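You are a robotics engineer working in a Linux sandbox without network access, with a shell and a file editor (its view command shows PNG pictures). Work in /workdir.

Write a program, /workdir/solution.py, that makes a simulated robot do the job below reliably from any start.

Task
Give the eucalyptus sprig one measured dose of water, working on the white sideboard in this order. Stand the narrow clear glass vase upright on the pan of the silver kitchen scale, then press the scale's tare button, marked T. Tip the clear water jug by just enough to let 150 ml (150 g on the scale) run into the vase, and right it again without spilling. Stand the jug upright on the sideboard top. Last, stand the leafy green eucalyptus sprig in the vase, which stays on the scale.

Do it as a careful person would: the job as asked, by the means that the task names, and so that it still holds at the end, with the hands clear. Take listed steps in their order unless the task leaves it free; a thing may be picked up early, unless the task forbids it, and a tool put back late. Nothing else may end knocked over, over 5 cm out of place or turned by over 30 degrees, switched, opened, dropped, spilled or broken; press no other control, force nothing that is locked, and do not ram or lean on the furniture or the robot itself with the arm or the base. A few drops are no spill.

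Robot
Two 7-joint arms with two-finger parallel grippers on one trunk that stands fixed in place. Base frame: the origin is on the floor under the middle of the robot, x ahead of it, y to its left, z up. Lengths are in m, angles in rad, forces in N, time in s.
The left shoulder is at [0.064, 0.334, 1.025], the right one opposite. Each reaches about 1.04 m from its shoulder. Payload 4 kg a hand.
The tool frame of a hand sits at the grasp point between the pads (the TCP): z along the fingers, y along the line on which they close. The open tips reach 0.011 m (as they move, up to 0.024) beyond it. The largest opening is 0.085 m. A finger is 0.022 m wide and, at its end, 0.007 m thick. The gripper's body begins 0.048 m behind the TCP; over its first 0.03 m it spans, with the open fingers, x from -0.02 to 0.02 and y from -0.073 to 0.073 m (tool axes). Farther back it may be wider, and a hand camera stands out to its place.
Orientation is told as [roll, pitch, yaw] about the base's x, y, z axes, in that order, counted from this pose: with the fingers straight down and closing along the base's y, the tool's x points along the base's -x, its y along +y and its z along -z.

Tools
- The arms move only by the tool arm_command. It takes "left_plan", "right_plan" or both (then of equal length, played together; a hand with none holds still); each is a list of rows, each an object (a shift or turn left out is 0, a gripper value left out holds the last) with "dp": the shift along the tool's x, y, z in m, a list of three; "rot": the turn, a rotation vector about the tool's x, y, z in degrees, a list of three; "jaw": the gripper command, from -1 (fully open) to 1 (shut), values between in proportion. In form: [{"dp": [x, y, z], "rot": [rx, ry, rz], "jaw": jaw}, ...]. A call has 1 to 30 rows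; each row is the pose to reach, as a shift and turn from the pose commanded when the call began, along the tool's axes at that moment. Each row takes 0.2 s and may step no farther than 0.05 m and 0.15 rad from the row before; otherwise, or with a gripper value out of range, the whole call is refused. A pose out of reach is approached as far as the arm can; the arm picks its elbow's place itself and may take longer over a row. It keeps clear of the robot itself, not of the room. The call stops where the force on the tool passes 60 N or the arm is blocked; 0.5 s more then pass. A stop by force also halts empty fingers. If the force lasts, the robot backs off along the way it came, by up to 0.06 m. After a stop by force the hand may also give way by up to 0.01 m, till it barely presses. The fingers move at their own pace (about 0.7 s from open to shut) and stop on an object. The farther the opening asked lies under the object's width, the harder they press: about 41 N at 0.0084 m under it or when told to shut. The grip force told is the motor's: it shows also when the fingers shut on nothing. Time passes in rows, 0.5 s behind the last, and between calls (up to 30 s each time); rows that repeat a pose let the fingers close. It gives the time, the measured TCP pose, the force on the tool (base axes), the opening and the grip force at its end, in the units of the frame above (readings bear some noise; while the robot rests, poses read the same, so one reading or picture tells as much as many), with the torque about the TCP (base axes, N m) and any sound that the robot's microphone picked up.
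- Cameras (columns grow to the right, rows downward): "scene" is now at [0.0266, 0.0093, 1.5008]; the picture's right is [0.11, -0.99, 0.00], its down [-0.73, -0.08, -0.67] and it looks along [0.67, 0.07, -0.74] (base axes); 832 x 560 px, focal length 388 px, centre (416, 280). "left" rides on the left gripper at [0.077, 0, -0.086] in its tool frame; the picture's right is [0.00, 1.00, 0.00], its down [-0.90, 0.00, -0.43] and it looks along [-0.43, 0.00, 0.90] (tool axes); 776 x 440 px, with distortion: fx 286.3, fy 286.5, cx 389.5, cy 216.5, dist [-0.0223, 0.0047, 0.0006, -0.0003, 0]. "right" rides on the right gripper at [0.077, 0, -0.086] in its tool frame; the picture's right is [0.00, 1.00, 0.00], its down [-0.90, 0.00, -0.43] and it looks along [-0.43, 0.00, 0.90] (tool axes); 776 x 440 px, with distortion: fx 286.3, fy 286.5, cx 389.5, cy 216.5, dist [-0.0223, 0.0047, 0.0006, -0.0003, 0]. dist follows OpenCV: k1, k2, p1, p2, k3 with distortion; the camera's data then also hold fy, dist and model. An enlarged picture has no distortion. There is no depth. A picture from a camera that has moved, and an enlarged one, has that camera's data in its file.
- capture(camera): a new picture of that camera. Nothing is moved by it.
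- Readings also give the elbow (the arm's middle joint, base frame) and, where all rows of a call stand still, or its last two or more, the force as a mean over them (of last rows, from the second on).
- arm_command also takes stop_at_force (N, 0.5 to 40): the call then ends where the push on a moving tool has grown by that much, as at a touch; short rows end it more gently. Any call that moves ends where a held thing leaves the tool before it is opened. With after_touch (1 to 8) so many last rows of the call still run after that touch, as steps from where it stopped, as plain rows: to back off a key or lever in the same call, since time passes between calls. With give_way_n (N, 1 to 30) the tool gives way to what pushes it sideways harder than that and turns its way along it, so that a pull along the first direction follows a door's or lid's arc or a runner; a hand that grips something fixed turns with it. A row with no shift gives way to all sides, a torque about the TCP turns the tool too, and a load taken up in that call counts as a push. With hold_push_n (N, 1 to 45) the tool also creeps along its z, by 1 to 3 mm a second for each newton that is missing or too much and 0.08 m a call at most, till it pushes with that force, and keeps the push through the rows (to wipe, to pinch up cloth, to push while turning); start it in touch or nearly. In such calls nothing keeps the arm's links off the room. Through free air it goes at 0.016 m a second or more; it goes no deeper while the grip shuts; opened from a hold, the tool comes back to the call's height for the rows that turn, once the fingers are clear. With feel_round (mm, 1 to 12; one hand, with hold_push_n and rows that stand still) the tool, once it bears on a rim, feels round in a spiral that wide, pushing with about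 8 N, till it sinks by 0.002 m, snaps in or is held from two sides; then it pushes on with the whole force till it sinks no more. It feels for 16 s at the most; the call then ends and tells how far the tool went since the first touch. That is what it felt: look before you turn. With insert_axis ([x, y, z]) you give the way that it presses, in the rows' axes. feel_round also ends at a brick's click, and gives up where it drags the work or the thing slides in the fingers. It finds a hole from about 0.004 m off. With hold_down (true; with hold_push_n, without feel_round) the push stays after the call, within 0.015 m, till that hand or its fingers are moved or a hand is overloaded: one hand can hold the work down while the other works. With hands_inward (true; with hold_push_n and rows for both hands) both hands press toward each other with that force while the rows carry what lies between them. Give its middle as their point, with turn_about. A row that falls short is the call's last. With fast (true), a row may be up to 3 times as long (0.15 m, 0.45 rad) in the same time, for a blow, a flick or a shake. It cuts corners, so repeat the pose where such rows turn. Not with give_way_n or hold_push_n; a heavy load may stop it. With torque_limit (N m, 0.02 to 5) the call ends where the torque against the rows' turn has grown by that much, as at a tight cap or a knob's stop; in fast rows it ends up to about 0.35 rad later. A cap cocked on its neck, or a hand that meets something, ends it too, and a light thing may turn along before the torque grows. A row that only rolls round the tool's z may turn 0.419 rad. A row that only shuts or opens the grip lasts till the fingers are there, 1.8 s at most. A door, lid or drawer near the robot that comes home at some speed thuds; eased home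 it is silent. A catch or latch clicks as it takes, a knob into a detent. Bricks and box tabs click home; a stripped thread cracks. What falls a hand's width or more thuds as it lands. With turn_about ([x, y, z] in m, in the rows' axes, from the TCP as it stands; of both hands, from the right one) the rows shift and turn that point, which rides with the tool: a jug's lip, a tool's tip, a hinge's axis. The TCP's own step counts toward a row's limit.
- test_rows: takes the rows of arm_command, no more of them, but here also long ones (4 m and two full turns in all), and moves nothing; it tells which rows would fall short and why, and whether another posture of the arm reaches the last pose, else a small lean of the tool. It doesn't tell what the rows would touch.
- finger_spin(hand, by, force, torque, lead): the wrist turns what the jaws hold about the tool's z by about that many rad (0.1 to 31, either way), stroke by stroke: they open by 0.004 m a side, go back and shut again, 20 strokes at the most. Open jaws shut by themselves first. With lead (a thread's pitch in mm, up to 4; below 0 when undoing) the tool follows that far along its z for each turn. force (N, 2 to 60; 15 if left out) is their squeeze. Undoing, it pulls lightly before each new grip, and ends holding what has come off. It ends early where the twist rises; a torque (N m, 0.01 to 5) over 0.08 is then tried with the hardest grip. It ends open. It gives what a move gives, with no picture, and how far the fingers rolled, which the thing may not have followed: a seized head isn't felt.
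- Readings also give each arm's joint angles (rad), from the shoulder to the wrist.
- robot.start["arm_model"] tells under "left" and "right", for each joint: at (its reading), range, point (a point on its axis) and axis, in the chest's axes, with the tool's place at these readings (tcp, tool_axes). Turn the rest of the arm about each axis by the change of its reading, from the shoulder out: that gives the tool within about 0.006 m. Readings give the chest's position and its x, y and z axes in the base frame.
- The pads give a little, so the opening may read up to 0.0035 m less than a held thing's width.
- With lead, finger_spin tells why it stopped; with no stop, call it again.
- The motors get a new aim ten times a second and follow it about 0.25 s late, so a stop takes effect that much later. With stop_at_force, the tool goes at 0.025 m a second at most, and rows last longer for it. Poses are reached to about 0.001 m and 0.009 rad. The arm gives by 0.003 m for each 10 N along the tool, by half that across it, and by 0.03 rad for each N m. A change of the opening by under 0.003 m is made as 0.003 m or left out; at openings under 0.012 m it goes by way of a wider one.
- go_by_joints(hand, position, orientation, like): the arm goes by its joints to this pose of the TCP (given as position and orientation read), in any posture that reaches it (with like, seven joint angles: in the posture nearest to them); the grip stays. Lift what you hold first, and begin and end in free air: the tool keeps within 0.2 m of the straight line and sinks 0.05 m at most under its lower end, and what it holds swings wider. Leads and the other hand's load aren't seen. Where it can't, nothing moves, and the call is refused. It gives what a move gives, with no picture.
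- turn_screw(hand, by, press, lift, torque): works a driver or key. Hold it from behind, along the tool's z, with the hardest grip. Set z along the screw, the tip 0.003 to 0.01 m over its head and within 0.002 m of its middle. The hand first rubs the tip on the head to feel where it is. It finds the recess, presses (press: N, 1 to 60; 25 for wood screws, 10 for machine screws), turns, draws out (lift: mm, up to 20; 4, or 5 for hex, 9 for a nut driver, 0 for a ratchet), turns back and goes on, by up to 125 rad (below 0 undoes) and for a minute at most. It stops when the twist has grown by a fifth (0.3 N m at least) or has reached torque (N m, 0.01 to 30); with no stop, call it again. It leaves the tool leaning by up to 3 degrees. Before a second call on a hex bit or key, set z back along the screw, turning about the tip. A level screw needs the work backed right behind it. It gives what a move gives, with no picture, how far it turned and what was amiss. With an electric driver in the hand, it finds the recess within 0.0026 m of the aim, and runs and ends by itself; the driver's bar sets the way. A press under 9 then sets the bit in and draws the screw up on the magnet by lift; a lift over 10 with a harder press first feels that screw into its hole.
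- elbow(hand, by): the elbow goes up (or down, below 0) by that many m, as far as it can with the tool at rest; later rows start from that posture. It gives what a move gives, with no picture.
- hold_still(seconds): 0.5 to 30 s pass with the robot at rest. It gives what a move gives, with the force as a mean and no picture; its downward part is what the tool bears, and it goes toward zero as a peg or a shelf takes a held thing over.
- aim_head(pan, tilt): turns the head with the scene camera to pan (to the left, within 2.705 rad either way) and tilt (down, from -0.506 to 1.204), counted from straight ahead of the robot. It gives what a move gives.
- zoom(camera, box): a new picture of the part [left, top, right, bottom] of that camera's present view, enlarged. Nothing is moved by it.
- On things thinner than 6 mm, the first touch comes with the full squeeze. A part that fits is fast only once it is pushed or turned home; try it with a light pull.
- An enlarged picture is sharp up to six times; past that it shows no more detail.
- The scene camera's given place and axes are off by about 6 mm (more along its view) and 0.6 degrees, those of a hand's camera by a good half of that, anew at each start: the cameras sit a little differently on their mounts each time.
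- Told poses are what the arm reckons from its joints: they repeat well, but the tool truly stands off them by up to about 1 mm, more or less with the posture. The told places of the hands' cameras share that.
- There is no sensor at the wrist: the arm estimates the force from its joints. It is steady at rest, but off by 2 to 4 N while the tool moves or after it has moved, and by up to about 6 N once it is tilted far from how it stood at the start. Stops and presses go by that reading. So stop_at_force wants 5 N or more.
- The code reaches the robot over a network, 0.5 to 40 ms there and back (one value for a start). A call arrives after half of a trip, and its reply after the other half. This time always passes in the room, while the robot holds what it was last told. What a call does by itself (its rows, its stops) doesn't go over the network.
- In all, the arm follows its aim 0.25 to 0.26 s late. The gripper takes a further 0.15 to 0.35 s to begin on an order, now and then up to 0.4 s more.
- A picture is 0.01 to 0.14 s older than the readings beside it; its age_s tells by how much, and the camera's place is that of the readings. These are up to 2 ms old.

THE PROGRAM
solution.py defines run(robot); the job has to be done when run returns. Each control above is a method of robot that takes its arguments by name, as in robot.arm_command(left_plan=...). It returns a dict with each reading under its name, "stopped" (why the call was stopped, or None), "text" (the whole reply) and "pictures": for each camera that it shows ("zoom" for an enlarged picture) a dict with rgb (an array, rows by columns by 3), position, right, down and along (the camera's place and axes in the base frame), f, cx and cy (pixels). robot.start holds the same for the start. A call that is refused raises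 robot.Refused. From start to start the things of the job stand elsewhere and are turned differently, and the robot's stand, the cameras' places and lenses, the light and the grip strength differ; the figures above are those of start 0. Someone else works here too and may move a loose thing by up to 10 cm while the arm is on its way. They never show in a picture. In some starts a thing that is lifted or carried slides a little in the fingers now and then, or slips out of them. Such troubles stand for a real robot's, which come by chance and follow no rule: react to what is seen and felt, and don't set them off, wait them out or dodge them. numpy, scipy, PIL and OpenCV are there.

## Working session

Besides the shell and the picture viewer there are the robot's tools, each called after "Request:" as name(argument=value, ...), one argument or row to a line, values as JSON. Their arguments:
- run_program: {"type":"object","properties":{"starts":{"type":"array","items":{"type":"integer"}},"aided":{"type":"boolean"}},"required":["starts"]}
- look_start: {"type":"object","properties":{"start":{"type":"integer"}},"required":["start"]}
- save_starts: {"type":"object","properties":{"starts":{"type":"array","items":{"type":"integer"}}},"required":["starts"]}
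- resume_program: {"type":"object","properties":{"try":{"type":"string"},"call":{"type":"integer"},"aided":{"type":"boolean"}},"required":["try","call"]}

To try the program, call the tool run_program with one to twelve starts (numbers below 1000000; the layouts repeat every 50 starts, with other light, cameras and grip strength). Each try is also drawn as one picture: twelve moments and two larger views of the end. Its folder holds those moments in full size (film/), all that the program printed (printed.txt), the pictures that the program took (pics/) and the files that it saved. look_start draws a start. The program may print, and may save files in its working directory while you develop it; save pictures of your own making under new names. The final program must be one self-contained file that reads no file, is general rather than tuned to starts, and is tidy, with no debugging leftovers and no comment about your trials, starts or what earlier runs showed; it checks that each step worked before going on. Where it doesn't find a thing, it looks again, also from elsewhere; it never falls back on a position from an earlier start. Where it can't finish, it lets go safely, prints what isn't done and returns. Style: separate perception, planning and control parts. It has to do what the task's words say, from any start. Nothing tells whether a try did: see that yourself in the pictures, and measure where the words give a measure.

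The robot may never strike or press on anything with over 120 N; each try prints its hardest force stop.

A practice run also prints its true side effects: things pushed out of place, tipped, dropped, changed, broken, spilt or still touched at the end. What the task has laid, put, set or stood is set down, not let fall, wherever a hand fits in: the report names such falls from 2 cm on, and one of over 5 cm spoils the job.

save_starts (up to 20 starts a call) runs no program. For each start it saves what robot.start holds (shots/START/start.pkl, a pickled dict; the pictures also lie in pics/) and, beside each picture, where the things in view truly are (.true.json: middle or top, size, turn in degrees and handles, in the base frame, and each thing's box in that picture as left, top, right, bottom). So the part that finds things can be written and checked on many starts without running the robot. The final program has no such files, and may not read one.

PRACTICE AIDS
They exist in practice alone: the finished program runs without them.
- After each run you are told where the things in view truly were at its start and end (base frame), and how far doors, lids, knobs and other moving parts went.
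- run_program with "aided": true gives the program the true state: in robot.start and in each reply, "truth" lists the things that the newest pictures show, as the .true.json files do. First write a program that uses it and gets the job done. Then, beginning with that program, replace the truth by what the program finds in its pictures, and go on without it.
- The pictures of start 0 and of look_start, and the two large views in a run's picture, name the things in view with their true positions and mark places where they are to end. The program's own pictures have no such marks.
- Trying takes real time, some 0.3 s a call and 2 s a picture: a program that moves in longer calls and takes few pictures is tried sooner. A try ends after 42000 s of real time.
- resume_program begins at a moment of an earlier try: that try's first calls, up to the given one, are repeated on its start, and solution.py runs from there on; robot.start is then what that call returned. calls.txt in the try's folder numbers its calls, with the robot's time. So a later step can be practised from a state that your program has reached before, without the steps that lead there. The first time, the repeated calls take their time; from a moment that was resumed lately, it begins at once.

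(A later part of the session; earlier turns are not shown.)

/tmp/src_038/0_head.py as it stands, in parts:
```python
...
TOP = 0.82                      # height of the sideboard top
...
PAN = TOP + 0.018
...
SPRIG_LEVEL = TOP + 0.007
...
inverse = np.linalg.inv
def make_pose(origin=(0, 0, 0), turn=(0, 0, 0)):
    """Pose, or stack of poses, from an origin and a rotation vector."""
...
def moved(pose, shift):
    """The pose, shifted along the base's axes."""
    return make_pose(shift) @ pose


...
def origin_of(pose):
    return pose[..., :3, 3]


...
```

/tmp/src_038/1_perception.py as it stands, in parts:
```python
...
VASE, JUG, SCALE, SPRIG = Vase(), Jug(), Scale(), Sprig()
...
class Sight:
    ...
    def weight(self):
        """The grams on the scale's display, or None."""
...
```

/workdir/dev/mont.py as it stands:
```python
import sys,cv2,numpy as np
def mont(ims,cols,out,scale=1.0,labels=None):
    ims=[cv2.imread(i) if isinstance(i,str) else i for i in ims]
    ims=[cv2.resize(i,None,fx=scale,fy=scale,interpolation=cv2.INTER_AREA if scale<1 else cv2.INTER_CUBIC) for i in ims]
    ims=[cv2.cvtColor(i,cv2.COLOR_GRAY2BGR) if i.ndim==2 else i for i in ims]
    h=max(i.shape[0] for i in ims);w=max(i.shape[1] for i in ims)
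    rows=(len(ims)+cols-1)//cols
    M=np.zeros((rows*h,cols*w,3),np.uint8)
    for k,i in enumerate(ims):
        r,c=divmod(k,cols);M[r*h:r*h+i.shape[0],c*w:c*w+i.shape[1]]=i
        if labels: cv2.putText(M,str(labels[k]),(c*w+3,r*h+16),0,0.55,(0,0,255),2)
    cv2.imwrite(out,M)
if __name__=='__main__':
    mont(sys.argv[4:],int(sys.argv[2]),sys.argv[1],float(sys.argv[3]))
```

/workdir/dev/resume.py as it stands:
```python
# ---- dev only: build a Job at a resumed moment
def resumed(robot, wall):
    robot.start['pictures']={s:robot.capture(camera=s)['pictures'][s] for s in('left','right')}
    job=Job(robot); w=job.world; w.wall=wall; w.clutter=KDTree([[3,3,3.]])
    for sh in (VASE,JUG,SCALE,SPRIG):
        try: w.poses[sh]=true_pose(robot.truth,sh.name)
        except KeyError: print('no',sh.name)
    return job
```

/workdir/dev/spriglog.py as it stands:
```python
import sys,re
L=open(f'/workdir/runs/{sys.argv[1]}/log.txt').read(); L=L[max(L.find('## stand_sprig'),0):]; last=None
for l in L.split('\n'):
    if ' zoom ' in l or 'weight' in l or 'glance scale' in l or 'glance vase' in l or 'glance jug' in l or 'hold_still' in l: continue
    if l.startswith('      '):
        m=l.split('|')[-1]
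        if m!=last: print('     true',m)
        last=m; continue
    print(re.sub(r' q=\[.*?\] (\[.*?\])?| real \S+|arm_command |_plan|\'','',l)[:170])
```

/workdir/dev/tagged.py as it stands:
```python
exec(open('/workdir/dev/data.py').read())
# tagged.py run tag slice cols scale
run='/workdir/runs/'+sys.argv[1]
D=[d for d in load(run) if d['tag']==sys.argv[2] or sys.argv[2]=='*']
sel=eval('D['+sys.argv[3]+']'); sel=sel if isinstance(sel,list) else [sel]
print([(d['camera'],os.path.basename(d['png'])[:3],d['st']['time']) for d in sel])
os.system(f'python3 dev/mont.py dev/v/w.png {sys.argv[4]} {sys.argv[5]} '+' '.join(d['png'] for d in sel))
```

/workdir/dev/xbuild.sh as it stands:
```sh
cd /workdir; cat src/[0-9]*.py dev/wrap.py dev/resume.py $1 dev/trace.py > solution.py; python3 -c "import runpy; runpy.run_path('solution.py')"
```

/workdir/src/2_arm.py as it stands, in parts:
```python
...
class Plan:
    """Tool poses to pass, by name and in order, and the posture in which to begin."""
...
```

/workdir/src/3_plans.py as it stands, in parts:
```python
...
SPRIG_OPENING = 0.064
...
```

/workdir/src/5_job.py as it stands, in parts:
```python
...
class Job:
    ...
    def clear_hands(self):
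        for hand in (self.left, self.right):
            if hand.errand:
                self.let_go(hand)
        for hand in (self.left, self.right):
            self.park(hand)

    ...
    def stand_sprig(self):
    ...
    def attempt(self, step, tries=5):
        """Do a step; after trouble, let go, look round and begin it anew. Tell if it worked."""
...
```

```bash
cd /workdir && grep -n "> weight\|^## " runs/038_start129/log.txt | tail -22 | tr '\n' ';'; echo; cut -c1-260 runs/040_start129/log.txt | sed 's/q=\[[^]]*\]//' | head -30; python3 dev/tagged.py 040_start129 '*' '[3:9]' 3 0.6
```

```text
569:  > weight 147 t=192.2;576:  > weight 149 t=193.1;583:  > weight 150 t=193.8;590:  > weight 147 t=196.1;594:  > weight 147 t=197.4;595:## stand_jug call 263;651:## stand_sprig call 290;652:## watch call 290;663:  > weight 147 t=232.7;667:  > weight 147 t=234.1;721:  > weight None t=281.9;726:  > weight None t=283.3;731:  > weight None t=284.7;736:  > weight None t=286.1;741:  > weight None t=287.5;746:  > weight None t=288.9;751:  > weight None t=290.3;756:  > weight None t=291.7;758:## look_round call 344;762:## look_round call 345;817:## look_round call 382;870:## look_round call 418;
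1 capture {'camera': 'left'}  real 1.5
2 capture {'camera': 'right'}  real 1.5
3 t=277.2 aim_head {'pan': 0.05, 'tilt': 0.68} p=[0.6852, -0.0176, 1.0285]   w=0.0644 g=0.1 F=[-0.6, -3.7, 0.1]   real 1.8
      vase [0.71, -0.016, 0.918] y175.0 t0 | jug [0.843, 0.155, 0.925] y81.0 t0 | sprig [0.709, -0.001, 0.987] y-150.0 t94
4 capture {'camera': 'scene'}  real 1.4
5 zoom {'camera': 'right', 'box': [307, 242, 467, 332]} weight real 0.8
  > weight 191 t=277.2
6 t=278.4 arm_command {'left_plan': 1} p=[0.6851, -0.0178, 1.0286]   w=0.0853 g=0.1 F=[0.4, -3.9, 0.5]   real 2.2
      vase [0.711, -0.016, 0.918] y175.0 t0 | jug [0.843, 0.155, 0.925] y81.0 t0 | sprig [0.703, 0.006, 0.988] y148.0 t99
7 t=279.4 hold_still {'seconds': 0.5} p=[0.6851, -0.0178, 1.0286]   w=0.0853 g=0.1 F=[0.5, -3.9, 0.5]   real 1.7
      vase [0.711, -0.016, 0.918] y175.0 t0 | jug [0.843, 0.155, 0.925] y81.0 t0 | sprig [0.703, 0.006, 0.988] y147.0 t99
8 zoom {'camera': 'right', 'box': [307, 241, 467, 332]} weight real 1.3
  > weight 191 t=279.4
9 capture {'camera': 'left'} weight real 1.4
10 t=280.8 arm_command {'left_plan': 4} p=[0.6663, -0.0102, 1.0288]   w=0.0853 g=0.2 F=[0.4, -2.6, 1.2]   real 2.6
      vase [0.71, -0.014, 0.918] y177.0 t0 | jug [0.843, 0.155, 0.925] y81.0 t0 | sprig [0.702, 0.003, 0.98] y173.0 t106
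11 zoom {'camera': 'right', 'box': [308, 242, 468, 332]} weight real 1.3
  > weight 141 t=280.8
12 capture {'camera': 'left'} weight real 1.6
13 t=282.2 arm_command {'left_plan': 4} p=[0.6483, -0.0039, 1.0281]   w=0.0853 g=0.1 F=[-1.7, -3.4, -1.0]   real 1.3
      vase [0.71, -0.014, 0.918] y177.0 t0 | jug [0.843, 0.155, 0.925] y81.0 t0 | sprig [0.702, 0.003, 0.98] y173.0 t106
14 zoom {'camera': 'right', 'box': [308, 241, 468, 332]} weight real 1.3
  > weight 141 t=282.2
15 capture {'camera': 'left'} weight real 1.3
16 t=283.6 arm_command {'left_plan': 4} p=[0.6293, 0.0033, 1.0282]   w=0.0853 g=0.1 F=[-2.0, -3.6, -0.4]   real 1.1
      vase [0.71, -0.014, 0.918] y177.0 t0 | jug [0.843, 0.155, 0.925] y81.0 t0 | sprig [0.702, 0.003, 0.98] y173.0 t106
17 zoom {'camera': 'right', 'box': [308, 242, 468, 332]} weight real 1.1
  > weight 141 t=283.6
18 capture {'camera': 'left'} weight real 1.2
19 t=284.9 arm_command {'left_plan': 4} p=[0.6107, 0.0105, 1.0287]   w=0.0853 g=0.1 F=[-1.7, -4.6, 0.9]   real 1.1Traceback (most recent call last):
  File "/workdir/dev/tagged.py", line 5, in <module>
    sel=eval('D['+sys.argv[3]+']'); sel=sel if isinstance(sel,list) else [sel]
  File "<string>", line 1
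    D[[3:9]]
        ^
SyntaxError: invalid syntax
```

View /workdir/dev/v/w.png

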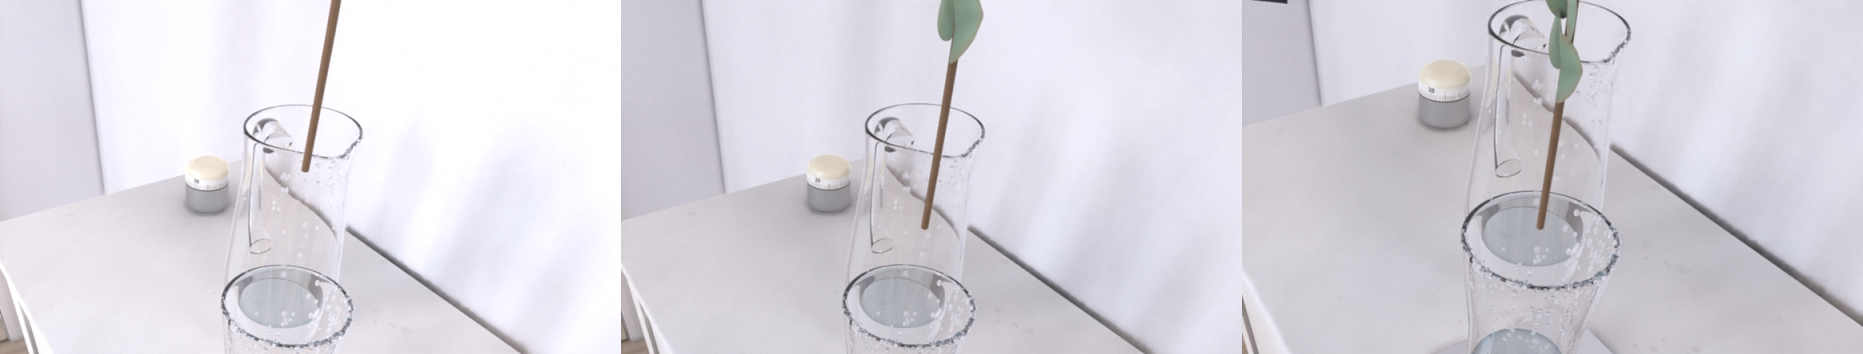

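```bash
cd /workdir && cat > /tmp/x.py <<'E'
def run(robot):
    job=resumed(robot,1.034); h=job.left; w=job.world; w.left_end=.5
    print('w',job.sight.weight())
    # exercise the off-grip branch: the first grip is planned two pairs of leaves too low
    global high_leaves
    hl=high_leaves
    high_leaves=lambda s,p=0: hl(s,p+2)
    def step():
        global high_leaves
        try: job.stand_sprig()
        finally: high_leaves=hl
    print(job.attempt(step), job.sight.weight()); job.clear_hands()
E
sh dev/xbuild.sh /tmp/x.py
```

```text
(no output)
```

Request:
resume_program(
  try="038_start129",
  call=290,
  aided=true,
)

```text
start 129: the program ran to its end; ended at 364 s after 99 calls; force stops 0; side effects: none; picture: runs/041_start129/film.png
truly, at the start (base frame, m): glass vase middle [0.652, -0.189, 0.9], turned 172.0 degrees; kitchen scale pan top [0.719, -0.03, 0.838], turned -90.0 degrees; kitchen scale tare button middle [0.615, -0.085, 0.839], slid to -0.0 (shut 0.0, open 0.002); water jug middle [0.813, 0.162, 0.925], turned 157.0 degrees; sideboard top top [0.812, -0.15, 0.82], turned -90.0 degrees; eucalyptus sprig middle [0.849, 0.309, 0.828], turned -180.0 degrees
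truly, at the end (base frame, m): glass vase middle [0.706, -0.026, 0.918], turned 171.0 degrees; kitchen scale pan top [0.719, -0.03, 0.838], turned -90.0 degrees; kitchen scale tare button middle [0.615, -0.085, 0.839], slid to -0.0 (shut 0.0, open 0.002); water jug middle [0.843, 0.155, 0.925], turned 81.0 degrees; sideboard top top [0.812, -0.15, 0.82], turned -90.0 degrees; eucalyptus sprig middle [0.702, -0.021, 0.987], turned -110.0 degrees; press wheel middle [0.8, -0.505, 1.114], turned to 0.0 degrees (shut 0.0, open 2400.0); press platen middle [0.8, -0.5, 0.925], slid to 0.0 (shut 0.0, open 0.06)
truly, parts that move: kitchen scale tare button slides from 0 (shut) to 2 (open) mm: -0 at the start, -0 to 1.5 on the way, -0 at the end; press wheel turns from 0 (shut) to 2400 (open) degrees: 0 at the start, 0 to 0 on the way, 0 at the end; press platen slides from 0 (shut) to 60 (open) mm: 0 at the start, 0 to 0 on the way, 0 at the end; top sideboard drawer slides from 0 (shut) to 328 (open) mm: 0 at the start, 0 to 0 on the way, 0 at the end; dial turns from 0 (shut) to 355 (open) degrees: 0 at the start, 0 to 0 on the way, 0 at the end; left sideboard door turns from 0 (shut) to 108 (open) degrees: 0 at the start, 0 to 0 on the way, 0 at the end
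w 133
Trouble: the fingers missed the sprig
True 141
```

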